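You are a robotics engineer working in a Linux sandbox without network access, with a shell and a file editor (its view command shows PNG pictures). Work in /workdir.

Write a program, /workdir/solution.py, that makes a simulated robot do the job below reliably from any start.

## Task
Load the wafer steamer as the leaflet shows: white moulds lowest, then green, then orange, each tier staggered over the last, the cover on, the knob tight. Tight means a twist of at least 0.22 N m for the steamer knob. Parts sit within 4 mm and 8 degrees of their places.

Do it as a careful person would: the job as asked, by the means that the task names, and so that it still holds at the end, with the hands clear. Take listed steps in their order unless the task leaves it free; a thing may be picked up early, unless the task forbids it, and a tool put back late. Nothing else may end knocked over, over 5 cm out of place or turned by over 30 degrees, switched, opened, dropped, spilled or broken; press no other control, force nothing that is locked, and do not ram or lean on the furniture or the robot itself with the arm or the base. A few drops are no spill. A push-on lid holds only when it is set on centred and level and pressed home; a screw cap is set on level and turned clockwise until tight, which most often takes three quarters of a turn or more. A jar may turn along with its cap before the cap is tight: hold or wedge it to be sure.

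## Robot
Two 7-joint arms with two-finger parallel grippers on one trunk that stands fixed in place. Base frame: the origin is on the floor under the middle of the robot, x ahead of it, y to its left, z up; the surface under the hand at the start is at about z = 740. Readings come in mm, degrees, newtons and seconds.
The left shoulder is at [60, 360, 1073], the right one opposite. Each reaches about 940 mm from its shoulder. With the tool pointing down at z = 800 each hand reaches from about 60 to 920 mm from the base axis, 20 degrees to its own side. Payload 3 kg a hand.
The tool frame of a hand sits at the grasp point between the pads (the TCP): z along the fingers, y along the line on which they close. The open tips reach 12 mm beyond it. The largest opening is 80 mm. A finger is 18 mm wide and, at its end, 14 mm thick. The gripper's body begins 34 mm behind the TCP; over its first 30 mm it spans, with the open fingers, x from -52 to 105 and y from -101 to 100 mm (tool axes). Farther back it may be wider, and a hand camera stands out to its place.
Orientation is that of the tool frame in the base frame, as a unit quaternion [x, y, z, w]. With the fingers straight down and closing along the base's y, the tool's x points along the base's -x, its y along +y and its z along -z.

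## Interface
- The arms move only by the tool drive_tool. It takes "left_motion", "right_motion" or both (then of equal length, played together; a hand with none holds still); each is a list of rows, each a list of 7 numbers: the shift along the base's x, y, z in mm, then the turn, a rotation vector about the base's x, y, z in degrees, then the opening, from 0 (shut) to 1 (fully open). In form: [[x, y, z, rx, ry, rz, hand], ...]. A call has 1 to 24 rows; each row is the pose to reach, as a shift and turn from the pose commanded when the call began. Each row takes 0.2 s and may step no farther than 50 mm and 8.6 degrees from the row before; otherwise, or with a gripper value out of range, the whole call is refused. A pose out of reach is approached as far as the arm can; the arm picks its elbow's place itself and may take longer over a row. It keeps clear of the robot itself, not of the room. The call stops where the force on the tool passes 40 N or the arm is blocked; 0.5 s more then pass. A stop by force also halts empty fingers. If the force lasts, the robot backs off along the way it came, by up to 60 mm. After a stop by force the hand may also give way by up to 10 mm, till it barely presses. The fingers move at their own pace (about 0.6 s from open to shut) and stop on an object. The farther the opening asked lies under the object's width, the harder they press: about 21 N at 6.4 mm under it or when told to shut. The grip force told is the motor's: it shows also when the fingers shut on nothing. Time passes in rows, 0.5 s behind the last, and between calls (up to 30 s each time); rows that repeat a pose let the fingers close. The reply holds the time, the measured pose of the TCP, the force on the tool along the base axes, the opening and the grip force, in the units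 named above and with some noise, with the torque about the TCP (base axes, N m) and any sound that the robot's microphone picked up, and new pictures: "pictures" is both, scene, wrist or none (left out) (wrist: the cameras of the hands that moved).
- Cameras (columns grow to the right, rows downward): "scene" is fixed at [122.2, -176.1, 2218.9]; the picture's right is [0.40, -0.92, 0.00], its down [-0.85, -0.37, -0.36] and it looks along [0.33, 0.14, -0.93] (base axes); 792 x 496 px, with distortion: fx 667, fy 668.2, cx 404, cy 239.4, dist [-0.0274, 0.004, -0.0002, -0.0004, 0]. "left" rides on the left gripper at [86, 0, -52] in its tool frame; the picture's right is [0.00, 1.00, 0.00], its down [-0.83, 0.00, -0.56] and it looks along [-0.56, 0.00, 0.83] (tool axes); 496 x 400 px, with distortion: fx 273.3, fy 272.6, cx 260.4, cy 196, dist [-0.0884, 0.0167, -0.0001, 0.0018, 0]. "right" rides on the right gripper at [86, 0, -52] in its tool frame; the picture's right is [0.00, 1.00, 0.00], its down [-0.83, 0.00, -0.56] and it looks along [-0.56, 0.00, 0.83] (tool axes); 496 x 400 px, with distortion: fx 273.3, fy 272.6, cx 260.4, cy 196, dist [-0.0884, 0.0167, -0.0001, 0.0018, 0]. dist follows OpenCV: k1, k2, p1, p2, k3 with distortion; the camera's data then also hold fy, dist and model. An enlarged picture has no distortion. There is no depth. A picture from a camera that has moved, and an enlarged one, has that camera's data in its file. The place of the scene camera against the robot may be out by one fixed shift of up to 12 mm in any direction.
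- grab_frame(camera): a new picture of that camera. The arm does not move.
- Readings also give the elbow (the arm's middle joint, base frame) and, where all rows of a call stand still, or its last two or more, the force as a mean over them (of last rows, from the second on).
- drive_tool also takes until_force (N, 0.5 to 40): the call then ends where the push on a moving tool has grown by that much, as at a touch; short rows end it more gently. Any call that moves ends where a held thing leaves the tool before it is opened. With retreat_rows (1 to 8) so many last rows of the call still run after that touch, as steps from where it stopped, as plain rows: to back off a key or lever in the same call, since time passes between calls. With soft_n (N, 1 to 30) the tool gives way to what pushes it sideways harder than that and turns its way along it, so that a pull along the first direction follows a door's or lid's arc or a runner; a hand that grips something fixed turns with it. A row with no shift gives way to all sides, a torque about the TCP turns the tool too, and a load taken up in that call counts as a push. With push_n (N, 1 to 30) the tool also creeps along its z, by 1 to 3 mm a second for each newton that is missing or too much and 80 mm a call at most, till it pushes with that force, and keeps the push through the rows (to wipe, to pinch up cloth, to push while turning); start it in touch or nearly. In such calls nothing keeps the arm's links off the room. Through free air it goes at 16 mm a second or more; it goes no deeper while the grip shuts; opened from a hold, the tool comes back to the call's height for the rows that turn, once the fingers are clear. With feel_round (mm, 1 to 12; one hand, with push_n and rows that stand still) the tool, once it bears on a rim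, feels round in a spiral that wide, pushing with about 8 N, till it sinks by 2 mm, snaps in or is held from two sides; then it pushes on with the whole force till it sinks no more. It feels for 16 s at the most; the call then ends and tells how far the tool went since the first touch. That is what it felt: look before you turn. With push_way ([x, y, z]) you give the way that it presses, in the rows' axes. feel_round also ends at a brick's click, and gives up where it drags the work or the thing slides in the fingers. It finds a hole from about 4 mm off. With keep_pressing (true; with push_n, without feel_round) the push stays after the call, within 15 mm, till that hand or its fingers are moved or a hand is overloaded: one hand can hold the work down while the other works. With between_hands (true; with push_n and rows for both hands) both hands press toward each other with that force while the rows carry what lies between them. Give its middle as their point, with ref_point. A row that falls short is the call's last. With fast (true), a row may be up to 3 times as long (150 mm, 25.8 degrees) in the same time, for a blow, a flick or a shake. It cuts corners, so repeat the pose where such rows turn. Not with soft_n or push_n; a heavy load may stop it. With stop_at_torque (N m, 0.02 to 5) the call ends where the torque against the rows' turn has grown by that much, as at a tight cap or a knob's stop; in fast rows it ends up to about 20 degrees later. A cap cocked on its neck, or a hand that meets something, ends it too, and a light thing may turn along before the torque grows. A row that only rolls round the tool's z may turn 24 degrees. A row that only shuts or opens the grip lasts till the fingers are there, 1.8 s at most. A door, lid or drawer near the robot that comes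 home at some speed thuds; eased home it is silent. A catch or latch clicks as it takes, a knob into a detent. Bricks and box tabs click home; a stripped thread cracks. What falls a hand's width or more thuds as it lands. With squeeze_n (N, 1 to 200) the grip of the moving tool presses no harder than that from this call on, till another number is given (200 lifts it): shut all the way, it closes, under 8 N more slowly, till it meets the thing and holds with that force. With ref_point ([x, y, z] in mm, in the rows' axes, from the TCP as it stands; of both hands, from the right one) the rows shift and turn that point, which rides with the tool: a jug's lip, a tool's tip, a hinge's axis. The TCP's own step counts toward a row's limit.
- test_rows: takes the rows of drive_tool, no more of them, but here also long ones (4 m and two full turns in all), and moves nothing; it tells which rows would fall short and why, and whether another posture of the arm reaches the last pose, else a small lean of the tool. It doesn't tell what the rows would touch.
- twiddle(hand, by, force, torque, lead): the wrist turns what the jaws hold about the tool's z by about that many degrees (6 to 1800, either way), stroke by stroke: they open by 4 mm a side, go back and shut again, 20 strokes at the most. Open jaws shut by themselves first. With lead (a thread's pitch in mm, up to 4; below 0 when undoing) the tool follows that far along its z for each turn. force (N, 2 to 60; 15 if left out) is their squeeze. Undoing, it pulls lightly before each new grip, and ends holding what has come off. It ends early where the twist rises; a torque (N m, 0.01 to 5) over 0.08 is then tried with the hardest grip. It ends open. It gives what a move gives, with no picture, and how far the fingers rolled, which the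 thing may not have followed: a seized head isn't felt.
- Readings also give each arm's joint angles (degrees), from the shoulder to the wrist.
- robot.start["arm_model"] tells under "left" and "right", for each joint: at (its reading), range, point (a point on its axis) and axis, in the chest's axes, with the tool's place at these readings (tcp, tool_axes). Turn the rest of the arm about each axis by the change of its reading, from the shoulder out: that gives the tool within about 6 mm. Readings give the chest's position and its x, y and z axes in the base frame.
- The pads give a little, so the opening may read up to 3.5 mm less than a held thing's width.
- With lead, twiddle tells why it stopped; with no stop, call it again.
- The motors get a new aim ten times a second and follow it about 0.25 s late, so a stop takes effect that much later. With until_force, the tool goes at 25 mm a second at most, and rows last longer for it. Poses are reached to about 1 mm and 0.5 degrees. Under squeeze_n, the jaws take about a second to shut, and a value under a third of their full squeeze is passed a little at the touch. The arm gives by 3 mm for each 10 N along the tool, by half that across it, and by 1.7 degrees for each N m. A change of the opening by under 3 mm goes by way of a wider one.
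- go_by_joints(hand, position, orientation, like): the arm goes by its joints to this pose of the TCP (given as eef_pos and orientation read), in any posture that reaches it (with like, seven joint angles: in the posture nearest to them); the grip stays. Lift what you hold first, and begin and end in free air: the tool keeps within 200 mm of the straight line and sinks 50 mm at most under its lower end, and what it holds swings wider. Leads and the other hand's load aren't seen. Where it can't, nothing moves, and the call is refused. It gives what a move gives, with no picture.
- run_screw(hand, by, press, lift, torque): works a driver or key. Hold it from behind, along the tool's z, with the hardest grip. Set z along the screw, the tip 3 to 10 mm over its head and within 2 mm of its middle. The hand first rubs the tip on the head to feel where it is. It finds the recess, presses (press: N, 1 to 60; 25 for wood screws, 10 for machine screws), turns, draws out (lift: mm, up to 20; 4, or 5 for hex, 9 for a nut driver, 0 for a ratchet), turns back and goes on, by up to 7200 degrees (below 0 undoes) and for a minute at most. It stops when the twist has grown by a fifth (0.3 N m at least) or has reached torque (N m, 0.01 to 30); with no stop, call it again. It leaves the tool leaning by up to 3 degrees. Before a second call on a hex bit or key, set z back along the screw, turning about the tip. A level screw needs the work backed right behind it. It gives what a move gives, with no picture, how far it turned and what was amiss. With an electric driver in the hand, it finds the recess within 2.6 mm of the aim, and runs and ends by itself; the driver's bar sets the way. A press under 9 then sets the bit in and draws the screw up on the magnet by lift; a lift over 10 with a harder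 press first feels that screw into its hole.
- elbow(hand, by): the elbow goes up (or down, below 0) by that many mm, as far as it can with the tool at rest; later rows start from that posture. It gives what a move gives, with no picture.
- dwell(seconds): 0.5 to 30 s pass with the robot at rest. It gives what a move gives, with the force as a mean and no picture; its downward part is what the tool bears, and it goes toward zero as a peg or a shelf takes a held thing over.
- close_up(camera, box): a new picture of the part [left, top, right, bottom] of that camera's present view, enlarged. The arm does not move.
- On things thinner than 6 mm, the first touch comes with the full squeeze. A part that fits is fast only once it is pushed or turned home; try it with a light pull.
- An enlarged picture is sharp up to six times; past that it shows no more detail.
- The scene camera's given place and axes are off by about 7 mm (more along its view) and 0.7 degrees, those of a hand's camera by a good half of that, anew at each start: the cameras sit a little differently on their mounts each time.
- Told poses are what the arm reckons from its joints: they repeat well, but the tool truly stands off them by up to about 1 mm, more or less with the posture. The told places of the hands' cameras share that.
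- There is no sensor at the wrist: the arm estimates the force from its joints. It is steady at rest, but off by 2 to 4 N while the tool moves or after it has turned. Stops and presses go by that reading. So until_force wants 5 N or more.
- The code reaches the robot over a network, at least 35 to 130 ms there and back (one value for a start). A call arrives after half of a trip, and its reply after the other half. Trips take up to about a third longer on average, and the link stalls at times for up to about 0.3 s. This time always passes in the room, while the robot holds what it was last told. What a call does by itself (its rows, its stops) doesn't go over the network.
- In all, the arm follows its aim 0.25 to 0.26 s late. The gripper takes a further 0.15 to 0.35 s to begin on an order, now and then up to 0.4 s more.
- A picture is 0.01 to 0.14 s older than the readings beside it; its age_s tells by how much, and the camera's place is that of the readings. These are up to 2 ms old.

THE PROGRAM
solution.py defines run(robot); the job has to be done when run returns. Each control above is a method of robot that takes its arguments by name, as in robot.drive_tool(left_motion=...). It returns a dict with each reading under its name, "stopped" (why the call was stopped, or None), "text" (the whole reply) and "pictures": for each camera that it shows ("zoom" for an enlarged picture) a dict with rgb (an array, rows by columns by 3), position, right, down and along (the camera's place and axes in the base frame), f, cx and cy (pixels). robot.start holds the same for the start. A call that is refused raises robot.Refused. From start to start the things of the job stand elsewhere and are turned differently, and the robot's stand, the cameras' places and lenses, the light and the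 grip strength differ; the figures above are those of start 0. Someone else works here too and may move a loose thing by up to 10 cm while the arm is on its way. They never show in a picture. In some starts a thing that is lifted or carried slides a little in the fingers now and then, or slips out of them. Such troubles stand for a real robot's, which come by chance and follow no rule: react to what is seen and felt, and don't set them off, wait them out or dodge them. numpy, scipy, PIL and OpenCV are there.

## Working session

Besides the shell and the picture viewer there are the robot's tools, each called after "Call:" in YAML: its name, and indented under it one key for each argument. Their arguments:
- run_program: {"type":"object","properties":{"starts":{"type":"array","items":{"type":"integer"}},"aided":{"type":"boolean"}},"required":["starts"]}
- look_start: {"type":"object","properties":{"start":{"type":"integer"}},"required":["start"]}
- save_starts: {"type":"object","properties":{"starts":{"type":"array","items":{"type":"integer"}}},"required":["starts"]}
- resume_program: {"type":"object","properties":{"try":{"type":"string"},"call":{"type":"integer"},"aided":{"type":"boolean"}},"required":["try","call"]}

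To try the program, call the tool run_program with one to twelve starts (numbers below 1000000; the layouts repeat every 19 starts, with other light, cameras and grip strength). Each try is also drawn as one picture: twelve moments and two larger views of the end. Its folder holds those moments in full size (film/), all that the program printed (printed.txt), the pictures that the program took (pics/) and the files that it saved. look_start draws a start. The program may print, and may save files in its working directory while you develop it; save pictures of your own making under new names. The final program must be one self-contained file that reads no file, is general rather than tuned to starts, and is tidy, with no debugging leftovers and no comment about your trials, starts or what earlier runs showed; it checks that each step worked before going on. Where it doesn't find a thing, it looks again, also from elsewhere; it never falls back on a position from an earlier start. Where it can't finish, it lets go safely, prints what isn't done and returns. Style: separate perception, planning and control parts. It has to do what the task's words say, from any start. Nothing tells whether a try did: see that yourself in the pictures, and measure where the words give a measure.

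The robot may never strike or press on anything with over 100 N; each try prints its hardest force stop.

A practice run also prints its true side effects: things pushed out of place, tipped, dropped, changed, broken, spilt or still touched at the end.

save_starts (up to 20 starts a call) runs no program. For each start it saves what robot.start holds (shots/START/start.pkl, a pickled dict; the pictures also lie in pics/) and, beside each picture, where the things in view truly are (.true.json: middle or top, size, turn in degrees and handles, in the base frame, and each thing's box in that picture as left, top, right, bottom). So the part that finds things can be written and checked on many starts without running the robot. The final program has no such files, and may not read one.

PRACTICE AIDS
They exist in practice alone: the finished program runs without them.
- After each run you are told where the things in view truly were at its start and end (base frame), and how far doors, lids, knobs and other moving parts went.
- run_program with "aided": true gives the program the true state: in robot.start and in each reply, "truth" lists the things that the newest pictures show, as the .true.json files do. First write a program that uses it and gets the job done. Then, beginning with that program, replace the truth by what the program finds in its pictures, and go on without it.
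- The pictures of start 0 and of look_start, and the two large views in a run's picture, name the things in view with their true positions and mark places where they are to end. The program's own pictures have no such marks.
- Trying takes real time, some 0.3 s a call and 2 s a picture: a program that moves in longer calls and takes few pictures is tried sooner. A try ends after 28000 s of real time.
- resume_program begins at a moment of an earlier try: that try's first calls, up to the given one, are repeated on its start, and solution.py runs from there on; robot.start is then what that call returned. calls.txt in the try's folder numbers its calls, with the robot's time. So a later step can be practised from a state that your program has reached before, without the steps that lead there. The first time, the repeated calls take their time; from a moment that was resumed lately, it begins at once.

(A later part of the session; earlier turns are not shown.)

```bash
cd /workdir && cat src/3_control.py | tail -n +420
```

```text
            part.position = at_height(part.position, arm.table_z)
        match = fit_standing(view, kind, part.position, part.rotation)
        if not match.convincing:
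            world.forget(part)
            raise Setback(f"the {kind.name} is not seen where it was")
        turn = wrap(match.yaw - planned.yaw, kind.symmetry) if kind.symmetry else 0.0
        pose = replace(pose.shifted(match.position - planned.position), yaw=pose.yaw + turn)
        require(level_distance(match.position, planned.position) < 15 and abs(turn) < 12
                and clearance(pose, kind.opening, world.obstacles(part)) > 1.5,
                f"things round the {kind.name} are not as they were")
        return pose, match

    def pick(self, arm, part, pose):
        """Lift a part with about this grip; returns a view of it in the hand, unless it is overturned."""
        kind = part.kind
        self.travel(arm, pose.raised(70))
        pose, seen = (pose, part) if part.overturned else self.aim_at(arm, part, pose)
        arm.opening = kind.opening
        arm.move(pose.raised(50 if part.overturned else 32))
        require(arm.feel_to(pose) < 2, f"the fingers met something above the {kind.name}")
        arm.set_opening(0.0)
        self.world.forget(part)
        if abs(arm.reading("width") - kind.grip_width) > 5:
            arm.set_opening(kind.opening)
            raise Setback(f"the fingers missed the {kind.name}")
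        self.taken, self.carrier = part, arm
        arm.hold(part, seen.position, seen.rotation)
        arm.move(pose.raised(LIFT), step=15)
        return None if part.overturned else arm.look_in_hand()

    def release(self, arm, height):
        """Let go and rise to this height over the table."""
        kind, arm.load = arm.load.kind, None
        arm.set_opening(kind.opening)
        arm.rise_to(height)

    def set_down(self, arm, spot, tool_yaw):
        """Lay the held part on the table; returns the part as it is expected to stand there."""
        spot = at_height(spot, arm.table_z)
        pose = arm.load.pose_on_table(spot, tool_yaw)
        self.travel(arm, pose.raised(LIFT))
        arm.feel_to(pose.raised(-4))
        part = Part(arm.load.kind, spot, bearing(arm.held_pose[1][:, 0]), arm.load.part.tints)
        self.release(arm, 100.0)
        return part

    def put_aside(self, arm):
        """Lay the held part on a free spot; it counts as lost until it is seen to stand there."""
        plan = plan_put_aside(arm.kinematics, self.world, arm.load, arm.aim)
        require(plan, f"there is no room to put the {arm.load.kind.name} down")
        self.taken = self.set_down(arm, *plan)

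    def look_down_on(self, spot, at=None):
        """An arm and its two views of a spot, from a little apart; enlarged around the points `at`, if given."""
        for arm in self.busy_first():
            aside = 45 * heading(bearing(spot - arm.kinematics.shoulder) + 90)
            poses = [plan_view(arm.kinematics, self.world, at_height(target, arm.table_z), 270.0,
                               (26.0, 20.0, 34.0, 10.0), arm.aim.yaw) for target in (spot - aside, spot + aside)]
            if all(poses):
                views = []
                for pose in sorted(poses, key=lambda p: level_distance(p.position, arm.aim.position)):
                    self.travel(arm, pose)
                    views.append(arm.look(at))
                return arm, views
        raise Setback("no camera can be brought over the spot")

    def identify_perched(self, lost, sightings):
        """Take a closer look at what may be the lost part; returns it if it lies on something, else None."""
        sightings = [s for s in sightings if s.colour == lost.colour and not self.world.explains(s, 11.0)]
        for _ in range(5):
            if not sightings:
                break
            rough = sightings[0]
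            sightings = [s for s in sightings if level_distance(s.top, rough.top) > 10]
            arm, views = self.look_down_on(rough.top, np.vstack(rough.solids))
            match = fit_perched(views, rough)
            fallen = Part.lying(lost.kind, match.position, match.rotation, lost.tints)
            if (match.support > 0.65 and not self.world.explains(fallen, 6.0)
                    and (match.lean > 5 or match.position[2] > arm.table_z + 2)):
                return fallen
        return None

    def identify_tumbled(self, lost, views, table_z):
        """Map what these views show on the table; returns the lost part if it lies there but not upright.

        Upside down, the knob may pass for an upright one, and any mould for a white one.
        """
        world, known = self.world, list(self.world.parts)
        for view in views:
            world.note_parts(view, table_z)
        if lost.kind not in RESTING_LEANS:
            return None
        doubtful = [p for p in world.loose(lost.kind) if p not in known and p.colour in (None, "white")]
        others = world.solids(without=doubtful)
        for spot in find_strays([view.behind(others) for view in views], world.table, table_z)[:4]:
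            arm, close = self.look_down_on(spot, spot + cylinder(36, 0, 50))
            share, position, rotation = fit_resting([view.behind(others) for view in close], lost.kind,
                                                    at_height(spot, arm.table_z))
            if share > 0.5 and rotation[2, 2] < 0.9:
                world.parts = [p for p in world.parts if p not in doubtful or level_distance(p.position, spot) > 20]
                return Part.lying(lost.kind, position, rotation, lost.tints)
        return None

    def search_for(self, lost):
        """Look for a part that is not on the map; returns it if it has to be rescued from how it lies."""
        world, stop = self.world, self.carrier.last_loaded_at
        count = len(world.loose(lost.kind, lost.colour))
        way_back = (lost.position - stop) * min(1.0, 60.0 / (level_distance(lost.position, stop) + 1.0))
        for spot in (stop + way_back, self.steamer.centre, lost.position):
            arm, views = self.look_down_on(spot)
            if level_distance(spot, self.steamer.centre) < 150:
                self.locate_steamer(arm, views[0])
                self.settle_doubt()
            fallen = (self.identify_perched(lost, find_perched(views, lost.kind, world.supports(spot), arm.table_z))
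                      or self.identify_tumbled(lost, views, arm.table_z))
            if fallen or len(world.loose(lost.kind, lost.colour)) > count:
                return fallen
        return None

    def retrieve(self, place=None, yaw=None):
        """See that a part that was lost on its way stands upright on the table.

        Returns True if it is at its place instead, which is reckoned from the foot.
        """
        for _ in range(6):
            fallen = self.taken and self.search_for(self.taken)
            if not fallen:
                self.taken = None
                return False
            if place is not None and fallen.is_at(self.steamer.origin(self.busy_arm.table_z) + place, yaw):
                return True
            self.rescue(fallen)
        raise Setback(f"the fallen {self.taken.kind.name} does not come upright")

    def rescue(self, part):
        """Take up a fallen part and lay it on the table, upright or a quarter turn nearer to it."""
        options = [(score, arm, pose) for arm in self.busy_first()
                   for score, pose in rescue_options(arm.kinematics, self.world, part)]
        require(options, f"the fallen {part.kind.name} cannot be gripped")
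        _, arm, pose = max(options, key=lambda option: option[0] + 3 * (option[1] is self.busy_arm))
        self.pick(arm, part, pose)
        self.put_aside(arm)

    def nudge(self, arm, kind, pose, goal):
        """Take the foot or a leaf from beside the rod, move the tool to the goal and let go."""
        self.travel(arm, replace(pose, position=at_height(pose.position, arm.table_z + ROD_TOP + 37)))
        arm.opening = kind.opening
        require(arm.feel_to(pose) < 3, "the fingers met something beside the rod")
        arm.set_opening(0.0)
        arm.move(goal, step=5)
        arm.set_opening(kind.opening)
        arm.rise_to(ROD_TOP + 35)

    def square_top_leaf(self, arm, near_yaw):
        """Turn a loaded leaf by its hub until it lies in the middle of its play on the rod."""
        steamer = self.steamer
        for _ in range(3):
            if abs(steamer.skew) < 2.5:
                return
            over_moulds = steamer.tier_origin(arm.table_z, steamer.top_tier) + 10 * UP
            pose = plan_grip_on_rod(arm.kinematics, self.world, LEAF, over_moulds)
            require(pose, "the leaf is out of reach")
            self.nudge(arm, LEAF, pose, grip_pose(LEAF, over_moulds, pose.yaw - steamer.skew, pose.tilt))
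            self.look_down_rod(arm, near_yaw)
        require(abs(steamer.skew) < 6, "the leaf stays askew on the rod")

    def fetch_for_rod(self, kind, height, tier=None):
        """Hold a part just over the rod, a leaf turned as its tier needs; returns the arm."""
        steamer = self.steamer
        arm, plan = self.choose(kind, None, steamer.origin(self.world.table_z, height))
        self.look_down_rod(arm, plan.place.yaw)
        self.square_top_leaf(arm, plan.place.yaw)
        yaw = steamer.leaf_yaw(tier) if kind is LEAF else None
        arm, plan = self.choose(kind, None, steamer.origin(self.world.table_z, height), yaw, [arm])
        self.pick(arm, plan.part, plan.pick)
        self.travel(arm, arm.load.pose_for(steamer.origin(arm.table_z, ROD_TOP + 20), plan.place.yaw, yaw))
        arm.look_in_hand()
        arm.move(arm.load.pose_for(steamer.origin(arm.table_z, ROD_TOP + 5), plan.place.yaw, yaw))
        return arm

    def slide_down(self, arm, height, slack=5.0):
        """Lower the held part along the rod until it rests with its underside within `slack` of this height."""
        kind, yaw = arm.load.kind, arm.aim.yaw
        for twist in (0, 4, -4, 8, -8, 0):
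            arm.feel_to(arm.aim.raised(arm.table_z + height - 5.5 - arm.held_pose[0][2]))
            reached = arm.held_pose[0][2] - arm.table_z
            require(reached > height - 4, f"nothing bears the {kind.name}")
            if reached < height + slack:
                return
            if kind is LEAF and reached < ROD_TOP - 8:
                arm.drive([replace(arm.aim.raised(3), yaw=yaw), replace(arm.aim.raised(3), yaw=yaw + twist)])
            else:
                arm.feel_round()
                self.steamer.centre = arm.held_pose[0]      # the rod may have been drawn along
                slack = max(slack, HEIGHT_DOUBT)
        raise Setback(f"the {kind.name} does not go down the rod")

    def check_placed(self, arm, kind, goal, yaws=(0.0,)):
        """See that a part is on the rod, turned to about one of these yaws; returns its yaw."""
        view = arm.look()
        match = best_supported(fit_standing(view, kind, goal, about_z(yaw)) for yaw in yaws)
        require(match.convincing and level_distance(match.position, goal) < 4,
                f"the {kind.name} is not seen in its place")
        return match.yaw

    def check_seated(self, arm, tier, seat):
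        steamer = self.steamer
        goal = steamer.seat(arm.table_z, tier, seat)
        view = arm.look_at(MOULD, goal).behind(steamer.solids_above(arm.table_z, goal[2] + 15))
        if not shows_mould_at(view, goal):      # the leaf has play on the rod and may have turned with it
            self.sight_steamer(arm, arm.aim.yaw)
            require(shows_mould_at(view, steamer.seat(arm.table_z, tier, seat)), "the mould is not seen in its seat")

    # ----- the steps -----

    def make_room(self):
        """Move aside what the steamer would hem in, and shift the foot if it cannot be loaded where it is."""
        world, kinematics = self.world, [arm.kinematics for arm in self.arms]
        self.retrieve()
        nearest = self.by_nearness(self.steamer.centre)[0]
        self.look_down_rod(nearest, -100 * nearest.outward)
        site = plan_site(kinematics, world)
        if level_distance(site, self.steamer.centre) > 1:
            for part in parts_in_the_way(kinematics, world, site):
                if can_take(kinematics, world, part):
                    self.clear_away(part, site)
            self.slide_foot(nearest, site)
        for part in parts_in_the_way(kinematics, world, site):
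            self.clear_away(part, site)

    def clear_away(self, part, site):
        near = (part.position + self.by_nearness(site)[0].kinematics.easy_spot) / 2
        self.move_on_table((arm, plan_transfer(arm.kinematics, self.world, part, spot))
                           for spot in spare_spots(self.world.with_steamer(Steamer(site)), part, near)
                           for arm in self.by_nearness(part.position))

    def slide_foot(self, arm, site):
        foot = Part(FOOT, self.steamer.origin(arm.table_z), self.steamer.hex_yaw)
        pose = best_pose(pick_options(arm.kinematics, self.world, foot, GRIP_TILTS[FOOT],
                                      self.world.obstacles(steamer_from=np.inf)))
        require(pose, "the foot is out of reach")
        self.nudge(arm, FOOT, pose, pose.shifted(at_height(site - foot.position, 0)))
        self.steamer.centre = site
        self.look_down_rod(arm, pose.yaw)

    def add_leaf(self, tier):
        steamer, height = self.steamer, COLLAR_TOP + tier * TIER_HEIGHT
        yaw = steamer.leaf_yaw(tier)
        if not self.retrieve(height * UP, yaw):
            arm = self.fetch_for_rod(LEAF, height, tier)
            self.slide_down(arm, height)
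            self.release(arm, ROD_TOP + 35)
            yaws = steamer.leaf_yaw(tier) + span(21, 7)      # it has play, and the foot may have turned with it
            yaw = self.check_placed(arm, LEAF, steamer.origin(arm.table_z, height), yaws)
        steamer.leaf_yaws.append(yaw)

    def add_mould(self, tier, seat):
        steamer, colour = self.steamer, TIER_COLOURS[tier]
        if not self.retrieve(steamer.seat(0.0, tier, seat) - steamer.origin(0.0)):
            arm, plan = self.choose(MOULD, colour, steamer.seat(self.world.table_z, tier, seat))
            view = self.pick(arm, plan.part, plan.pick)
            plan.part.tints.append(mould_tint(view, arm.held_pose[0]))
            require(plan.part.colour == colour, f"the mould is not {colour}")
            self.travel(arm, arm.load.pose_for(plan.goal + 100 * UP, plan.place.yaw))
            require(self.locate_steamer(arm, arm.look().behind(Part(MOULD, arm.held_pose[0]).solids)),
                    "the seat is not seen")
            goal = steamer.seat(arm.table_z, tier, seat)
            require(level_distance(goal, plan.goal) < 12, "the seat has moved")
            arm.look_in_hand()
            pose = arm.load.pose_for(goal, plan.place.yaw)
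            arm.move(pose.raised(95))
            require(arm.feel_to(pose) < 4, "the mould met something above its seat")
            self.release(arm, ROD_TOP + 35)
            self.check_seated(arm, tier, seat)
        steamer.filled.add((tier, seat))

    def add_cover(self):
        if not self.retrieve(COVER_SEAT * UP):
            arm = self.fetch_for_rod(COVER, COVER_SEAT)
            self.slide_down(arm, COVER_SEAT)
            self.release(arm, ROD_TOP + 45)
            self.check_placed(arm, COVER, self.steamer.origin(arm.table_z, COVER_SEAT))
        self.steamer.covered = True

    def add_knob(self):
        if not self.retrieve(KNOB_START * UP):
            arm = self.fetch_for_rod(KNOB, KNOB_START)
            self.slide_down(arm, KNOB_START, slack=2.1)
            arm.twiddle(360.0)
            self.centre_on_knob(arm)
        self.steamer.knob_on = True

    def centre_on_knob(self, arm):
        """Bring the open fingers round the knob, each pad across two lobes; returns its gap to the cover."""
        expected = self.steamer.origin(arm.table_z, (KNOB_SEAT + KNOB_START) / 2)
        if np.linalg.norm(arm.pose.position - expected) > 30:
            self.sight_steamer(arm, arm.aim.yaw)
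            expected = at_height(self.steamer.centre, expected[2])
            pose = plan_grip_on_rod(arm.kinematics, self.world, KNOB, expected)
            require(pose, "the knob is out of reach")
            self.travel(arm, pose.raised(30))
        match = fit_knob(arm.look_at(KNOB, expected), expected)
        require(match.support > 0.6, "the knob is not seen on the rod")
        self.steamer.centre = match.position
        yaw = arm.aim.yaw + np.clip(arm.wrist_yaw, *sorted(arm.outward * WRIST_EASE)) - arm.wrist_yaw
        arm.opening = KNOB.opening
        arm.move(grip_pose(KNOB, match.position, yaw + wrap(match.yaw - yaw, KNOB.symmetry), 0.0))
        return match.position[2] - arm.table_z - KNOB_SEAT

    def tighten_knob(self):
        """Spin the knob down, then wring it until the twists read clearly over what is asked.

        Single readings are noisy, so their surplus is summed. Less of it will do once the knob
        is seen to have followed the fingers well beyond where it met the cover.
        """
        arm, surplus, followed = self.busy_arm, 0.0, 0.0
        gap = self.centre_on_knob(arm)
        loose = gap > THREAD_PITCH
        for _ in range(16):
            if loose or gap > HEIGHT_DOUBT:
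                arm.twiddle(float(np.clip(360 * gap / THREAD_PITCH + 150, 180, 1080)))
                before, gap = gap, self.centre_on_knob(arm)
                loose, followed = THREAD_PITCH < gap < before - 0.6, 0.0        # still high and still sinking
                continue
            yaw, twist = arm.aim.yaw, arm.wring()
            gap, loose = self.centre_on_knob(arm), twist < TIGHT_TWIST / 2
            followed += wrap(yaw - arm.aim.yaw, KNOB.symmetry)
            surplus = max(0.0, surplus + min(twist - TIGHT_TWIST, 0.25))
            if twist > TIGHT_TWIST and surplus > (0.1 if followed > 16 else 0.3):
                print(f"The knob went {followed:.0f} degrees past the cover; its last twist read {twist:.2f} N m.")
                return arm.rise_to(ROD_TOP + 70)
        raise Setback("the knob does not get tight")

    def steps(self):
        steps = [("survey", self.survey, ()), ("making room", self.make_room, ())]
        for tier, colour in enumerate(TIER_COLOURS):
            steps.append((f"leaf {tier + 1}", self.add_leaf, (tier,)))
            steps += [(f"{colour} mould {seat + 1}", self.add_mould, (tier, seat)) for seat in range(len(LOBES))]
        return steps + [("cover", self.add_cover, ()), ("knob", self.add_knob, ()),
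                        ("tightening", self.tighten_knob, ())]

    def recover(self):
        """Get clear and put down what is held."""
        arm = self.busy_arm
        if not arm.load and not arm.opening:
            arm.set_opening(FULL_OPENING / 2)
        arm.rise_to(ROD_TOP + 70)
        if not arm.kinematics.reaches(arm.aim):
            easy = ToolPose(at_height(arm.kinematics.easy_spot, arm.aim.position[2]), 0.0, arm.aim.tilt)
            arm.move(between(arm.aim, easy, 0.25))
        if arm.load:
            self.put_aside(arm)
        elif not self.taken:
            arm.opening = FULL_OPENING
            self.world.note_parts(arm.look(), arm.table_z)
        self.settle_doubt()

    def attempt(self, name, action, arguments):
        """Try a step until it works; returns whether it did."""
        self.world.failed_poses = []
        for count in range(TRIES):
            try:
                if count:
                    self.recover()
                action(*arguments)
                self.taken = None
                return True
            except (Setback, ValueError, cv2.error) as setback:     # the latter two: a degenerate fit
                print(f"{name}: {setback}")
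                self.world.failed_poses.append(self.busy_arm.aim)
        return False

    def finish(self):
        """Leave with empty hands, clear of everything."""
        if self.busy_arm.load:
            self.recover()
        for arm in self.arms:
            arm.rise_to(ROD_TOP + 70)
            self.park(arm)


def run(robot):
    job = Job(robot)
    steps = job.steps()
    while steps and job.attempt(*steps[0]):
        steps.pop(0)
    job.attempt("clearing the hands", job.finish, ())
    if steps:
        print("Not done:", ", ".join(name for name, _, _ in steps))
    else:
        print("The steamer is loaded and its knob is tight.")
```

```bash
cd /workdir && cat src/2_planning.py
```

```text
# =====================================================================================
# Planning
# =====================================================================================

class Steamer:
    """What is on the foot so far, and where the next parts belong."""

    def __init__(self, centre):
        self.centre = centre
        self.in_doubt = False   # it was last seen away from its known place, or not at all
        self.hex_yaw = 0.0
        self.leaf_yaws = []
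        self.filled = set()     # (tier, seat)
        self.covered = False
        self.knob_on = False

    def origin(self, table_z, height=0.0):
        return at_height(self.centre, table_z + height)

    def tier_origin(self, table_z, tier):
        return self.origin(table_z, COLLAR_TOP + tier * TIER_HEIGHT)

    def leaf_yaw(self, tier):
        return self.hex_yaw + 60.0 * tier

    @property
    def top_tier(self):
        return len(self.leaf_yaws) - 1

    @property
    def skew(self):
        """How far the top leaf is turned from the middle of its play on the rod."""
        return wrap(self.leaf_yaws[-1] - self.hex_yaw, 60.0) if self.leaf_yaws else 0.0

    def seat(self, table_z, tier, seat):
        offset = SEAT_DISTANCE * heading(self.leaf_yaws[tier] + LOBES[seat])
        return self.tier_origin(table_z, tier) + offset + PLATE_TOP * UP

    def built_up(self, tiers, centre):
        """The steamer as it will be at this place with so many tiers; one more stands for the cover."""
        steamer = Steamer(centre)
        steamer.leaf_yaws = [self.leaf_yaw(tier) for tier in range(min(tiers, len(TIER_COLOURS)))]
        steamer.filled = set(itertools.product(range(len(steamer.leaf_yaws)), range(len(LOBES))))
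        steamer.covered = tiers > len(TIER_COLOURS)
        return steamer

    def parts(self, table_z):
        parts = [Part(FOOT, self.origin(table_z))]
        parts += [Part(LEAF, self.tier_origin(table_z, t), yaw) for t, yaw in enumerate(self.leaf_yaws)]
        parts += [Part(MOULD, self.seat(table_z, *place)) for place in self.filled]
        if self.covered:
            parts.append(Part(COVER, self.origin(table_z, COVER_SEAT)))
        if self.knob_on:
            parts.append(Part(KNOB, self.origin(table_z, KNOB_START)))
        return parts

    def solids(self, table_z):
        return [solid for part in self.parts(table_z) for solid in part.solids]

    def leaf_outline(self, tier):
        return np.vstack([lobe_outline(angle, (tier, seat) in self.filled) for seat, angle in enumerate(LOBES)])

    def top_outline(self):
        """What shows from above of the topmost wide part, that part's height, and its turn unless it is round."""
        if self.covered:
            return circle(*COVER.disc, 72), COVER_SEAT, None
        if not self.leaf_yaws:
            return FOOT.outline, 0.0, None
        return self.leaf_outline(self.top_tier), COLLAR_TOP + self.top_tier * TIER_HEIGHT, self.leaf_yaws[-1]

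    def solids_above(self, table_z, z):
        """The steamer cut off below this height."""
        return [np.maximum(s, [-np.inf, -np.inf, z]) for s in self.solids(table_z) if s[:, 2].max() > z + 5]


class World:
    """The map of the table: loose parts, the steamer, and the tall things behind them."""

    def __init__(self):
        self.table_z = NOMINAL_TABLE_Z
        self.parts = []
        self.steamer = None
        self.table = np.zeros(TableGrid.cells.shape[:2], bool)
        self.backdrop = np.empty((0, 3))
        self.sides = (-np.inf, np.inf)
        self.failed_poses = []      # where the present step has gone wrong; its next try keeps off them

    def loose(self, kind, colour=None):
        return [p for p in self.parts if p.kind is kind and colour in (None, p.colour)]

    def neighbours(self, site):
        return [p for p in self.parts if p.kind is not FOOT and level_distance(p.position, site) < 200]

    def forget(self, part):
        self.parts = [other for other in self.parts if other is not part]

    def note_parts(self, view, table_z):
        """Bring the map up to date with what a view shows."""
        if self.steamer and self.steamer.leaf_yaws:
            view = view.behind(self.steamer.solids(table_z))
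        table, unseen = view.colours.table_mask(), list(self.parts)
        for part in detect_parts(view, table_z):
            same = [p for p in unseen if p.kind is part.kind
                    and level_distance(p.position, part.position) < 1.7 * part.kind.disc[0]]
            if same:
                unseen.remove(same[0])
                same[0].position, same[0].yaw = part.position, part.yaw
                same[0].tints += part.tints
            else:
                self.parts.append(part)
        for part in unseen:
            outline = part.kind.outline
            inside = part.position + (outline[:, :3] - 8 * outline[:, 3:]) @ part.rotation.T
            if (sample(table, view.project(inside)) * view.sees(inside)).mean() > 0.6:
                self.forget(part)
        self.forget_lookalikes()

    def forget_lookalikes(self):
        """Seen alone, a leaf's lobe looks like a white mould, and its hub like the knob."""
        for leaf in self.loose(LEAF):
            for parts, spots, reach in ((self.loose(MOULD, "white"), leaf.lobes, 25),
                                        (self.loose(KNOB), leaf.position, 40)):
                for part in parts:
                    if level_distance(part.position, spots).min() < reach:
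                        self.forget(part)

    def note_table(self, views):
        """Find the table's extent; a big bite out of it is something tall, such as the leaflet."""
        cells = TableGrid.cells + self.table_z * UP
        for view in views:
            self.table |= sample(view.colours.table_mask() * view.clear, view.project(cells)) > 0.9
        labels, _ = ndimage.label(ndimage.binary_opening(self.table, iterations=3))
        self.table = ndimage.binary_fill_holes(labels == 1 + np.argmax(np.bincount(labels.ravel(), minlength=2)[1:]))
        if not self.table.any():
            return
        self.sides = tuple(np.percentile(cells[self.table][:, 1], (1, 99)))
        hull = cv2.convexHull(cv2.findNonZero(self.table.astype(np.uint8)))
        hidden = (cv2.fillConvexPoly(np.zeros(self.table.shape, np.uint8), hull, 1) > 0) & ~self.table
        labels, _ = ndimage.label(ndimage.binary_opening(hidden, np.ones((9, 9))))
        tall = np.isin(labels, labels[ndimage.distance_transform_edt(labels) * TableGrid.STEP > 70])
        columns = np.flatnonzero(tall.any(axis=0))
        if len(columns):
            fronts = TableGrid.xs[tall[:, columns].argmax(axis=0)]
            ys = np.arange(TableGrid.ys[columns[0]] - 20, TableGrid.ys[columns[-1]] + 30, 20.0)
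            self.backdrop = np.array([
                (np.interp(y, TableGrid.ys[columns], fronts) + back, y, self.table_z + z)
                for y in ys for z in np.arange(0, 281, 20) for back in np.arange(z / 2.1, 200, 40)])

    def obstacles(self, without=None, steamer_from=None):
        """Points on everything that stands on the table."""
        solids = [s for part in self.parts if part is not without and part.kind is not FOOT for s in part.solids]
        if self.steamer:
            solids += self.steamer.solids_above(self.table_z, steamer_from or self.table_z - 5)
        return np.vstack(solids + [self.backdrop])

    def solids(self, without=()):
        loose = [s for part in self.parts if part not in without and part.kind is not FOOT for s in part.solids]
        return loose + self.steamer.solids(self.table_z)

    def supports(self, spot):
        """Points near this spot on which a falling part may have come to rest."""
        points = np.vstack(self.solids())
        return points[(level_distance(points, spot) < 170) & (points[:, 2] > self.table_z + 2)]

    def explains(self, sighting, slack):
        """Whether what looks like a fallen part lies within `slack` of a known one, or is the ring of a seat."""
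        known = self.parts + self.steamer.parts(self.table_z)
        rings = [lobe + SEAT_RING_TOP * UP for leaf in known if leaf.kind is LEAF for lobe in leaf.lobes]
        return (any(part.kind is sighting.kind and np.linalg.norm(part.top - sighting.top) < slack for part in known)
                or any(np.linalg.norm(ring - sighting.top) < 7 for ring in rings))

    def with_steamer(self, steamer):
        world = copy.copy(self)
        world.steamer = steamer
        return world

    def free_spots(self, part):
        """Places on the table with room for this part, and the room to spare."""
        room = ndimage.distance_transform_edt(self.table)[::10, ::10].ravel() * TableGrid.STEP - 20
        spots = (TableGrid.cells[::10, ::10] + self.table_z * UP).reshape(-1, 3)
        for other in self.parts:
            if other is not part:
                room = np.minimum(room, level_distance(spots, other.position) - other.kind.radius)
        beside_steamer = level_distance(spots, self.steamer.centre) - COVER.radius - max(part.kind.radius, 68)
        room = np.minimum(room - part.kind.radius, beside_steamer)
        return spots[room > 12], room[room > 12]


class Kinematics:
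    """An arm's model, used to keep to postures well inside its reach and its joints' ranges."""

    def __init__(self, model, chest_position, chest_axes):
        chest = np.array(chest_axes, float)
        self.home = np.array(model["at"], float)
        self.points = np.array(model["point"]) @ chest + chest_position
        self.axes = np.array(model["axis"]) @ chest
        self.tcp = np.array(model["tcp"]) @ chest + chest_position
        self.rotation = (np.array(model["tool_axes"]) @ chest).T
        self.low, self.high = (np.array(model["range"], float) + [12, -12]).T
        self.low[3:6] = 38, -115, 14      # elbow not straight, wrist not flipped
        self.high[4] = 115

    @property
    def shoulder(self):
        return self.points[0]

    @property
    def easy_spot(self):
        return self.shoulder * [1, 0.72, 1] + [470, 0, 0]

    def forward(self, angles):
        rotation, shift = Rotation.identity(len(angles)), np.zeros((len(angles), 3))
        points, axes = [], []
        for joint in range(7):
            points.append(rotation.apply(self.points[joint]) + shift)
            axes.append(rotation.apply(self.axes[joint]))
            turn = Rotation.from_rotvec(axes[-1] * (angles - self.home)[:, joint:joint + 1], degrees=True)
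            rotation, shift = turn * rotation, turn.apply(shift - points[-1]) + points[-1]
        return (np.stack(points, axis=1), np.stack(axes, axis=1),
                rotation.apply(self.tcp) + shift, rotation.as_matrix() @ self.rotation)

    def solve(self, poses):
        """For each pose: the degrees to spare at the tightest joint, and the joints' places."""
        positions, yaws, tilts = (np.array([getattr(p, name) for p in poses], float)
                                  for name in ("position", "yaw", "tilt"))
        angles = np.tile(self.home, (len(poses), 1))
        for progress in np.linspace(0.1, 2.5, 25):
            points, axes, tcp, rotation = self.forward(angles)
            share = np.interp(progress, (0, 1, 2.1), (0, 0.7, 1))       # a far pose is only reached once tilted
            wanted = tool_rotation(yaws * min(progress, 1.0), tilts * np.clip(progress - 1, 0, 1))
            error = np.hstack([(self.tcp + (positions - self.tcp) * share - tcp) / 300,
                               np.cross(rotation, wanted, axis=1).sum(axis=2) / 2])
            jacobian = np.concatenate([np.cross(axes, tcp[:, None] - points) / 300, axes], axis=2)
            pull = np.linalg.solve(jacobian.transpose(0, 2, 1) @ jacobian + 1e-3 * np.eye(6), error[..., None])
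            angles += np.clip(np.degrees(jacobian @ pull)[..., 0], -25, 25)
        spare = np.minimum(angles - self.low, self.high - angles).min(axis=1)
        return np.where(np.linalg.norm(error, axis=1) < 0.003, spare, -90.0), points

    def reaches(self, pose):
        return self.solve([pose])[0][0] > 0


def clearance(pose, opening, obstacles):
    """Least distance from the hand at this pose to the obstacle points."""
    near = obstacles[level_distance(obstacles, pose.position) < 260]
    boxes = np.concatenate([HAND_BOXES, finger_boxes(opening)])
    local = ((near - pose.position) @ pose.rotation)[:, None]
    outside = np.maximum(np.maximum(boxes[..., 0] - local, local - boxes[..., 1]), 0)
    return np.sqrt((outside ** 2).sum(axis=-1).min(initial=1e4))


def rate_poses(kinematics, world, poses, opening, obstacles):
    """How good each pose is for working at; minus infinity if it is out of reach or touches something."""
    spare, joints = kinematics.solve(poses)
    scores = np.full(len(poses), -np.inf)
    for k in np.flatnonzero(spare > 0):
        wrist = np.array([joints[k, 5], poses[k].position - 210 * poses[k].rotation[:, 2]])
        if wrist[:, 1].min() < world.sides[0] - 20 or wrist[:, 1].max() > world.sides[1] + 20:
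            continue
        room = clearance(poses[k], opening, obstacles)
        if room > 3 and np.linalg.norm(obstacles[:, None] - wrist, axis=-1).min(initial=1e3) > 90:
            failures = sum(level_distance(p.position, poses[k].position) < 70 and abs(p.yaw - poses[k].yaw) < 35
                           for p in world.failed_poses)
            scores[k] = min(room, 14) / 5 + min(spare[k], 25) / 15 - 1.5 * failures
    return scores


GRIP_TILTS = {
    FOOT: (44.0,),      # the rod passes between the palm and the camera
    LEAF: (44.0,),
    MOULD: (0.0, 10.0, -10.0, 20.0, -20.0),
    COVER: (0.0, 15.0, -15.0, 30.0),
    KNOB: (0.0,),
}
TABLE_TILTS = (0.0, 15.0, -15.0, -24.0, 30.0, 44.0)
TILT_LIMITS = (-30.0, 52.0)     # beyond them, the camera or the back of the hand comes close to the table


def tool_yaws(kinematics):
    return np.sign(kinematics.shoulder[1]) * np.arange(-210.0, 131.0, 10.0)


def pick_yaws(kinematics, part, goal_yaw=None):
    """The tool's yaws, shifted by a little so that some fit the part's flats, or its turn at the goal."""
    return tool_yaws(kinematics) + (wrap(part.yaw - (goal_yaw or 0.0), 10.0) if part.kind.symmetry else 0.0)


def grip_pose(kind, position, yaw, tilt):
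    """The pads on the part, with the fingertips' lowest corner equally high at any tilt."""
    dip = 9 * (np.cos(np.radians(tilt)) + abs(np.sin(np.radians(tilt))) - 1)
    return pose_with(PAD_CENTRE, position + (kind.grip_height + dip) * UP, yaw, tilt)


def grip_options(kinematics, world, kind, position, yaws, tilts, obstacles):
    """(score, pose) of the workable ways to hold a part that stands at this place."""
    poses = [grip_pose(kind, position, yaw, tilt) for tilt in tilts for yaw in yaws]
    scores = rate_poses(kinematics, world, poses, kind.opening, obstacles) if poses else []
    return [(score - abs(pose.tilt) / 50, pose) for score, pose in zip(scores, poses) if np.isfinite(score)]


def pick_options(kinematics, world, part, tilts, obstacles, goal_yaw=None):
    """(score, pose) of the workable ways to take a part; a six-sided one is best taken by its flats."""
    options = grip_options(kinematics, world, part.kind, part.position, pick_yaws(kinematics, part, goal_yaw),
                           tilts, obstacles)
    return [(score - 5 * (part.kind.symmetry == 60 and abs(wrap(pose.yaw - part.yaw, 60.0)) > 1), pose)
            for score, pose in options]


def best_pose(options):
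    return max(options, key=lambda option: option[0], default=(0, None))[1]


def plan_grip_on_rod(kinematics, world, kind, position):
    """A grip on a part that sits on the rod; or None."""
    return best_pose(grip_options(kinematics, world, kind, position, tool_yaws(kinematics), GRIP_TILTS[kind],
                                  world.obstacles(steamer_from=np.inf)))


@dataclass(frozen=True)
class Transfer:
    part: Part
    goal: np.ndarray
    score: float
    pick: ToolPose
    place: ToolPose


def plan_transfer(kinematics, world, part, goal, goal_yaw=None):
    """The best way for one arm to take a part and set it at the goal, or None."""
    kind, yaws = part.kind, tool_yaws(kinematics)
    if goal[2] < world.table_z + 8:
        tilts, steamer_from = TABLE_TILTS, None
    else:
        tilts, steamer_from = GRIP_TILTS[kind], goal[2] if kind is MOULD else np.inf
    places = grip_options(kinematics, world, kind, goal, yaws, tilts, world.obstacles(part, steamer_from))
    picks = pick_options(kinematics, world, part, {pose.tilt for _, pose in places}, world.obstacles(part), goal_yaw)
    transfers = [Transfer(part, goal, a + b - abs(place.yaw - pick.yaw) / 300, pick, place)
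                 for a, pick in picks for b, place in places if pick.tilt == place.tilt
                 and (goal_yaw is None or abs(wrap(place.yaw - pick.yaw + part.yaw - goal_yaw, kind.symmetry)) < 1)]
    return max(transfers, key=lambda t: t.score, default=None)


def spare_spots(world, part, near):
    """A few roomy places for a part, near a point and well apart from each other."""
    spots, room = world.free_spots(part)
    chosen = []
    for spot in spots[np.argsort(level_distance(spots, near) - 3 * np.minimum(room, 50))]:
        if len(chosen) < 8 and all(level_distance(spot, other) > 50 for other in chosen):
            chosen.append(spot)
    return chosen


def plan_relay(giver, taker, world, part, goal):
    """How `giver` brings the part to a spot from which `taker` can bring it to the goal, or None."""
    for spot in spare_spots(world, part, (giver.easy_spot + taker.easy_spot) / 2):
        if plan_transfer(taker, world, replace(part, position=spot), goal):
            if transfer := plan_transfer(giver, world, part, spot):
                return transfer
    return None


def resting_tilt(level_tilt):
    """The least lean at which a held part can be laid on the table, and the tool's tilt for that.

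    `level_tilt` is the tool's tilt that would hold the part upright.
    """
    tilts = [(abs(lean), wrap(level_tilt + lean)) for lean in (0.0, 90.0, -90.0, 180.0)]
    lean, tilt = next((lean, tilt) for lean, tilt in tilts if abs(tilt - np.clip(tilt, *TILT_LIMITS)) < 11)
    return lean, float(np.clip(tilt, *TILT_LIMITS))


def rescue_options(kinematics, world, part):
    """(score, pose) of the grips on a fallen part that close across its lean; best are those that can right it."""
    obstacles, options = world.obstacles(part), []
    for yaw, rise in itertools.product(pick_yaws(kinematics, part), (0.0, 6.0)):
        ahead, aside, up = part.rotation[:, 2] @ about_z(yaw)
        pitch, roll = np.degrees(np.arctan2([ahead, aside], [up, np.hypot(ahead, up)]))
        if abs(roll) < 11:
            tilts = {0.0, *TILT_LIMITS} if part.overturned else set(np.clip(pitch + TABLE_TILTS, *TILT_LIMITS))
            grips = grip_options(kinematics, world, part.kind, part.upright_position + rise * UP, [yaw], tilts,
                                 obstacles)
            options += [(score - abs(roll) / 4 - rise / 3 - resting_tilt(pose.tilt - pitch)[0] / 15, pose)
                        for score, pose in grips]
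    return options


def plan_put_aside(kinematics, world, load, pose):
    """A free spot for a held part and the tool's yaw there; or None.

    Unless the part comes upright, the hand must have room there to take it again from the other side.
    """
    lean, tilt = resting_tilt(load.tilt)
    tilts = {tilt, *TILT_LIMITS} if lean else {tilt}
    near, obstacles = (pose.position + kinematics.easy_spot) / 2, world.obstacles()
    for spot in spare_spots(world, load.part, near) + spare_spots(world, replace(load.part, kind=COVER), near):
        options = grip_options(kinematics, world, load.kind, spot, tool_yaws(kinematics), tilts, obstacles)
        scores = {p.yaw: [score for score, other in options if other.yaw == p.yaw] for _, p in options}
        yaws = [yaw for yaw in scores if len(scores[yaw]) == len(tilts) and (not lean or min(scores[yaw]) > 2)]
        if yaws:
            return spot, max(yaws, key=lambda yaw: min(scores[yaw]) - abs(yaw - pose.yaw) / 150)
    return None


def can_take(arms, world, part):
    return any(pick_options(kinematics, world, part, TABLE_TILTS, world.obstacles(part)) for kinematics in arms)


def plan_site(arms, world):
    """The place nearest to the foot's own at which every seat is within reach and no part is shut in."""
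    foot = world.steamer.centre
    arms = sorted(arms, key=lambda kinematics: level_distance(kinematics.shoulder, foot))
    shut_in = [part for part in world.neighbours(foot) if not can_take(arms, world, part)]

    def frees(site, part):
        return (level_distance(site, part.position) > FOOT.radius + part.kind.radius + 10
                and can_take(arms, world.with_steamer(Steamer(site)), part))

    def can_fill(site, tier, seat):
        steamer = world.steamer.built_up(tier + 1, site)
        steamer.filled.remove((tier, seat))
        goal = steamer.seat(world.table_z, tier, seat)
        obstacles = np.vstack(steamer.solids_above(world.table_z, goal[2]) + [world.backdrop])
        return any(len(grip_options(kinematics, world, MOULD, goal, tool_yaws(kinematics), GRIP_TILTS[MOULD],
                                    obstacles)) > 2 for kinematics in arms)

    for shift, aside in itertools.product((0, 30, 47, 80, 120, 170), (0, 50, -50, 90, -90) if shut_in else (0,)):
        site = foot + shift * heading(bearing(arms[0].shoulder - foot) + aside)
        if (all(frees(site, part) for part in shut_in)
                and all(can_fill(site, *place) for place in itertools.product(range(2), range(len(LOBES))))):
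            return site
    return foot


def parts_in_the_way(arms, world, site):
    """Loose parts that a steamer at this site would hem in before their turn."""
    hemmed = []
    for part in world.neighbours(site):
        tiers = {LEAF: 2, COVER: 3, KNOB: 4}.get(part.kind) or TIER_COLOURS.index(part.colour) + 1
        obstacles = np.vstack(world.steamer.built_up(tiers, site).solids(world.table_z) + [world.backdrop])
        ways = sum(score > 0 for kinematics in arms
                   for score, _ in pick_options(kinematics, world, part, GRIP_TILTS[part.kind], obstacles))
        if ways < 2 or level_distance(part.position, site) < LEAF.radius + part.kind.radius + 6:
            hemmed.append(part)
    return hemmed


def plan_view(kinematics, world, target, distance, tilts, near_yaw):
    """A pose whose camera looks at the target, from straight above if the tilt allows; or None."""
    poses = []
    for tilt, yaw in itertools.product(tilts, tool_yaws(kinematics)):
        sight = -UP if tilt >= 20 else tool_rotation(yaw, tilt) @ CAMERA_AXIS
        poses.append(pose_with(CAMERA_MOUNT, target - distance * sight, yaw, tilt))
    scores = rate_poses(kinematics, world, poses, FULL_OPENING, world.obstacles())
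    scores -= [abs(p.yaw - near_yaw) / 60 + tilts.index(p.tilt) for p in poses]
    return poses[np.argmax(scores)] if np.isfinite(scores.max()) else None


def plan_glance(kinematics, world, target, turn):
    """A pose whose camera looks across the table toward a target that may be out of reach; or None."""
    way = bearing(target - kinematics.easy_spot)
    poses = [ToolPose(target - distance * heading(way) + 220 * UP, way + turn) for distance in range(120, 520, 40)]
    scores = rate_poses(kinematics, world, poses, FULL_OPENING, world.obstacles())
    return next((pose for pose, score in zip(poses, scores)
                 if np.isfinite(score) and pose.position[1] * np.sign(kinematics.shoulder[1]) > -230), None)


def between(a, b, share):
    return ToolPose(a.position + (b.position - a.position) * share,
                    a.yaw + (b.yaw - a.yaw) * share, a.tilt + (b.tilt - a.tilt) * share)


def plan_track(kinematics, start, goal):
    """Closely spaced poses from start to goal, bowed toward easy reach where the straight line is not."""
    count = int(max(level_distance(start.position, goal.position) / 18,
                    np.hypot(goal.yaw - start.yaw, goal.tilt - start.tilt) / 9)) + 2
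    shares = np.linspace(0, 1, count)
    line = [between(start, goal, share) for share in shares]
    tracks = [[between(pose, ToolPose(at_height(kinematics.easy_spot, pose.position[2]), pose.yaw),
                       bow * np.sin(np.pi * share)) for pose, share in zip(line, shares)]
              for bow in (0.0, 0.15, 0.3, 0.5)]
    spare = kinematics.solve(sum(tracks, []))[0].reshape(len(tracks), count).min(axis=1)
    return tracks[np.argmax(np.minimum(spare, -3) - np.arange(len(tracks)))]


def plan_route(kinematics, start, goal, obstacles, load):
    """Corners of a route that keeps low and rises only where something is in the way."""
    lowest = min(start.position[2], goal.position[2])

    def is_clear(pose):
        if clearance(pose, FULL_OPENING, obstacles) < 18:
            return False
        if load is None:
            return True
        underside = pose.position + load.underside(pose.rotation)
        beneath = obstacles[level_distance(obstacles, underside) < load.kind.radius + 20]
        return not (beneath[:, 2] > underside[2] - 14).any()

    poses = []
    for pose in plan_track(kinematics, start, goal):
        pose = pose.raised(lowest - pose.position[2])
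        while not is_clear(pose):
            pose = pose.raised(12.0)
        poses.append(pose)
    heights = np.array([pose.position[2] for pose in poses])
    needed = ndimage.maximum_filter1d(heights, 3)
    needed[[0, -1]] = np.maximum(needed[[0, -1]], [start.position[2], goal.position[2]])
    index = np.arange(len(poses))
    ramped = (needed - 20.0 * np.abs(np.subtract.outer(index, index))).max(axis=1)
    return [pose.raised(rise) for pose, rise in zip(poses, ramped - heights)] + [goal]


def pace(corners, step, turn=7.5):
    """Poses along the corners, one for each row, starting and ending gently."""
    values = np.array([[*c.position, c.yaw, c.tilt] for c in corners])
    change = np.diff(values, axis=0)
    rows = np.maximum(np.linalg.norm(change[:, :3], axis=1) / step, np.linalg.norm(change[:, 3:], axis=1) / turn)
    marks = np.concatenate([[0], np.cumsum(rows + 1e-6)])
    if marks[-1] < 0.4:
        return [corners[-1]]
    speeds = np.array([0.3, 0.7] + [1.0] * max(0, int(np.ceil(marks[-1])) - 2) + [0.7, 0.3])
    stations = np.cumsum(speeds) / speeds.sum() * marks[-1]
    paced = np.column_stack([np.interp(stations, marks, column) for column in values.T])
    return [ToolPose(row[:3], row[3], row[4]) for row in paced]


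@dataclass(frozen=True, eq=False)
class Load:
    """A held part and its pose in the tool frame."""
    part: Part
    offset: np.ndarray
    rotation: np.ndarray

    @property
    def kind(self):
        return self.part.kind

    @property
    def tilt(self):
        """The tool's tilt that holds the part level."""
        return float(np.degrees(np.arctan2(self.rotation[0, 2], -self.rotation[2, 2])))

    def pose_for(self, position, tool_yaw, part_yaw=None):
        """The tool pose that stands the part level at this place, turned to `part_yaw` if given."""
        if part_yaw is not None:
            tool_yaw += wrap(part_yaw - bearing(tool_rotation(tool_yaw, self.tilt) @ self.rotation[:, 0]),
                             self.kind.symmetry)
        return pose_with(self.offset, position, tool_yaw, self.tilt)

    def underside(self, tool):
        """The way from a tool with this rotation to the part's lowest level, under its middle."""
        points = (self.offset + np.vstack(self.kind.solids) @ self.rotation.T) @ tool.T
        return at_height(points.mean(axis=0), points[:, 2].min())

    def pose_on_table(self, spot, tool_yaw):
        """The tool pose that lays the part at this spot, as near to upright as the table allows."""
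        tilt = resting_tilt(self.tilt)[1]
        return ToolPose(spot - self.underside(tool_rotation(tool_yaw, tilt)), tool_yaw, tilt)
```

```bash
cd /workdir && cat src/0_head.py
```

```text
"""Load the wafer steamer: three staggered tiers of moulds, the cover, the knob.

Lengths are in mm, angles in degrees, forces in N. A part's own frame has its origin
in the middle of its underside, with z up.
"""
import contextlib
import copy
import functools
import itertools
from dataclasses import dataclass, field, replace

import cv2
import numpy as np
from scipy import ndimage
from scipy.optimize import least_squares
from scipy.spatial.transform import Rotation

# =====================================================================================
# Geometry of the parts and of the hand
# =====================================================================================

NOMINAL_TABLE_Z = 740.0
TIER_COLOURS = ("white", "green", "orange")
UP = np.array([0.0, 0.0, 1.0])

COLLAR_TOP, HEX_TOP, ROD_TOP = 18.0, 110.0, 140.0
HEX_RADIUS, THREAD_RADIUS, TIP_RADIUS, THREAD_PITCH = 5.75, 4.0, 3.0, 1.25
SEAT_DISTANCE, LOBE_RADIUS, PLATE_TOP, SEAT_RING_TOP = 50.0, 33.0, 3.0, 7.0
TIER_HEIGHT, HUB_RADIUS, BORE_RADIUS = 32.0, 12.0, 6.1
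COVER_SEAT, KNOB_SEAT, KNOB_START = 108.0, 130.0, 137.5     # heights of their undersides
FILLING_RADIUS, FILLING_TOP = 22.8, 17.3
TIGHT_TWIST = 0.22                                          # N m


def about_z(angle):
    return Rotation.from_rotvec(np.multiply.outer(angle, UP), degrees=True).as_matrix()


def about_y(angle):
    return Rotation.from_rotvec(np.multiply.outer(angle, [0.0, 1.0, 0.0]), degrees=True).as_matrix()


def heading(angle):
    """Level unit vector(s) at this angle from the x axis."""
    angle = np.radians(angle)
    return np.stack([np.cos(angle), np.sin(angle), np.zeros_like(angle)], axis=-1)


def bearing(vector):
    return float(np.degrees(np.arctan2(vector[1], vector[0])))


def wrap(angle, period=360.0):
    return (angle + period / 2) % period - period / 2


def level_distance(a, b):
    return np.linalg.norm(np.asarray(a)[..., :2] - np.asarray(b)[..., :2], axis=-1)


def at_height(point, z):
    return np.array([point[0], point[1], z], float)


def circle(radius, z, count=48, centre=(0, 0, 0), arc=(0, 360), hole=False):
    """An outline: rows of a point and of the direction that leads off the material."""
    out = heading(arc[0] + (np.arange(count) + 0.5) * (arc[1] - arc[0]) / count)
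    return np.hstack([centre + radius * out + z * UP, -out if hole else out])


def hexagon(radius, z, hole=False):
    """Outline of a hexagon with a corner on the x axis."""
    side = np.repeat(np.arange(6) * 60.0, 6)
    share = np.tile(np.linspace(0.1, 0.9, 6), 6)[:, None]
    points = radius * ((1 - share) * heading(side) + share * heading(side + 60)) + z * UP
    return np.hstack([points, heading(side + (210 if hole else 30))])


def knob_outline(z):
    angle = np.arange(0.0, 360.0, 5.0)
    radius = 16.8 + 1.2 * np.cos(np.radians(6 * angle))
    lean = np.degrees(np.arctan2(7.2 * np.sin(np.radians(6 * angle)), radius))
    return np.hstack([radius[:, None] * heading(angle) + z * UP, heading(angle + lean)])


def lobe_outline(angle, filled=False):
    centre = SEAT_DISTANCE * heading(angle)
    if filled:
        return circle(LOBE_RADIUS, PLATE_TOP, 28, centre, (angle - 82, angle + 82))
    holes = [circle(2.8, PLATE_TOP, 8, centre + 14 * heading(angle + 30 + 60 * k), hole=True) for k in range(6)]
    return np.vstack([circle(LOBE_RADIUS, PLATE_TOP, 40, centre, (angle - 130, angle + 130)), *holes])


def cylinder(radius, bottom, top, centre=(0, 0, 0)):
    """Points on the side and the top of an upright cylinder."""
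    step = min(radius, 10.0)
    rings = [(radius, z) for z in np.arange(top, bottom - 0.1, -step)] + [(radius, bottom)]
    rings += [(r, top) for r in np.arange(radius - 14, 0, -14)]
    return np.vstack([circle(r, z, max(8, int(0.7 * r)), centre)[:, :3] for r, z in rings])


@dataclass(frozen=True, eq=False)
class Kind:
    """The shape of one kind of part, and where the pads take it."""
    name: str
    radius: float
    height: float
    disc: tuple             # radius and height of the circle by which it is spotted
    outline: np.ndarray     # edges that stand out against the table
    solids: tuple
    symmetry: float = 0.0   # the turn that leaves it the same; 0 if it is round
    grip_height: float = 0.0
    grip_width: float = 0.0
    opening: float = 0.0


LOBES = (0.0, 120.0, 240.0)
FOOT = Kind("foot", 68.0, ROD_TOP, (66.0, 5.0), circle(66.0, 5.0, 72),
            (cylinder(68, 0, 5), cylinder(HEX_RADIUS, 5, HEX_TOP), cylinder(THREAD_RADIUS, HEX_TOP, ROD_TOP)),
            symmetry=60.0, grip_height=50.0, grip_width=10.0, opening=40.0)
LEAF = Kind("leaf", 83.0, TIER_HEIGHT, (LOBE_RADIUS, PLATE_TOP),
            np.vstack([lobe_outline(a) for a in LOBES] + [hexagon(BORE_RADIUS, TIER_HEIGHT, hole=True)]),
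            (cylinder(HUB_RADIUS, 0, TIER_HEIGHT),
             *(cylinder(LOBE_RADIUS, 0, SEAT_RING_TOP, SEAT_DISTANCE * heading(a)) for a in LOBES)),
            symmetry=120.0, grip_height=23.5, grip_width=24.0, opening=46.0)
MOULD = Kind("mould", 26.5, 18.0, (26.5, 18.0), circle(26.5, 18.0), (cylinder(26.5, 0, 18),),
             grip_height=16.0, grip_width=53.0, opening=68.0)
COVER = Kind("cover", 86.0, 22.0, (85.0, 3.5),
             np.vstack([circle(85.0, 3.5, 72), circle(4.5, 21.3, 16, hole=True)]),
             (cylinder(86, 0, 4), cylinder(55, 4, 7), cylinder(13, 7, 22)),
             grip_height=20.0, grip_width=26.0, opening=48.0)
KNOB = Kind("knob", 18.0, 20.0, (16.8, 20.0), knob_outline(20.0), (cylinder(18, 0, 20),),
            symmetry=60.0, grip_height=13.0, grip_width=32.0, opening=52.0)

PAD_CENTRE = np.array([0.0, 0.0, 3.0])
CAMERA_MOUNT = np.array([86.0, 0.0, -52.0])
CAMERA_AXIS = np.array([-0.562, 0.0, 0.827])
FULL_OPENING = 80.0

# Boxes in the tool frame, each as its x, y and z range.
HAND_BOXES = np.array([
    [(-21, 21), (-104, 104), (-130, -34)],      # body
    [(-26, 26), (-60, 60), (-112, -62)],
    [(-32, 32), (-32, 32), (-112, -88)],        # flange
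    [(-52, -20), (-26, 26), (-84, -44)],        # box on the back
    [(28, 58), (-6, 6), (-100, -76)],           # camera bar
    [(58, 85), (-6, 6), (-88, -66)],
    [(76, 113), (-14, 14), (-82, -46)],         # camera
    [(-45, 45), (-45, 45), (-260, -110)],       # wrist
    [(0, 85), (0, 90), (-160, -110)],
], float)


def finger_boxes(opening):
    half = opening / 2
    return np.array([box for sign in (-1, 1) for box in (
        [(-9, 9), sorted((sign * half, sign * (half + 14))), (-8, 12)],
        [(-11, 11), sorted((sign * (half + 6), sign * (half + 27))), (-36, -8)])], float)


@dataclass(eq=False)
class Part:
    """A part and where it was seen."""
    kind: Kind
    position: np.ndarray
    yaw: float = 0.0
    tints: list = field(default_factory=list)
    lean: tuple = (0.0, 0.0, 0.0)       # a rotation vector, for a part that has fallen

    @classmethod
    def lying(cls, kind, position, rotation, tints):
        yaw = bearing(rotation[:, 0])
        lean = Rotation.from_matrix(rotation @ about_z(-yaw)).as_rotvec(degrees=True)
        return cls(kind, position, yaw, tints, tuple(lean))

    @property
    def fallen(self):
        return any(self.lean)

    @property
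    def overturned(self):
        return self.rotation[2, 2] < 0.5

    @property
    def rotation(self):
        return Rotation.from_rotvec(self.lean, degrees=True).as_matrix() @ about_z(self.yaw)

    @property
    def colour(self):
        return colour_name(self.tints) if self.tints else None

    @property
    def colour_in_doubt(self):
        return all(weight < 0.01 for _, _, weight in self.tints)

    @property
    def top(self):
        return self.position + self.kind.height * self.rotation[:, 2]

    @property
    def upright_position(self):
        """Where the part would stand if it were swung upright about its grip."""
        if self.rotation[2, 2] < -0.5:
            return self.top
        return self.position + self.kind.grip_height * (self.rotation[:, 2] - UP)

    @property
    def lobes(self):
        return self.position + SEAT_DISTANCE * heading(self.yaw + np.array(LOBES))

    @property
    def solids(self):
        return [self.position + solid @ self.rotation.T for solid in self.kind.solids]

    def is_at(self, position, yaw=None):
        turn = 0.0 if yaw is None else wrap(self.yaw - yaw, self.kind.symmetry)
        return (level_distance(self.position, position) < 3 and abs(self.position[2] - position[2]) < 3
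                and np.linalg.norm(self.lean) < 4 and abs(turn) < 8)


@dataclass(frozen=True, eq=False)
class ToolPose:
    """A pose of the tool with the closing line level.

    At yaw 0 the camera is on the robot's side; the yaw is not wrapped, so that it tells
    which way round the wrist has turned. A positive tilt raises the camera's side.
    """
    position: np.ndarray
    yaw: float = 0.0
    tilt: float = 0.0

    @property
    def rotation(self):
        return tool_rotation(self.yaw, self.tilt)

    def shifted(self, by):
        return replace(self, position=self.position + by)

    def raised(self, by):
        return self.shifted(by * UP)


def tool_rotation(yaw, tilt):
    return about_z(yaw) @ about_y(tilt) @ np.diag([-1.0, 1.0, -1.0])


def pose_with(tool_point, at, yaw, tilt):
    """The pose that brings a point of the tool frame to a place."""
    return ToolPose(at - tool_rotation(yaw, tilt) @ tool_point, yaw, tilt)
```

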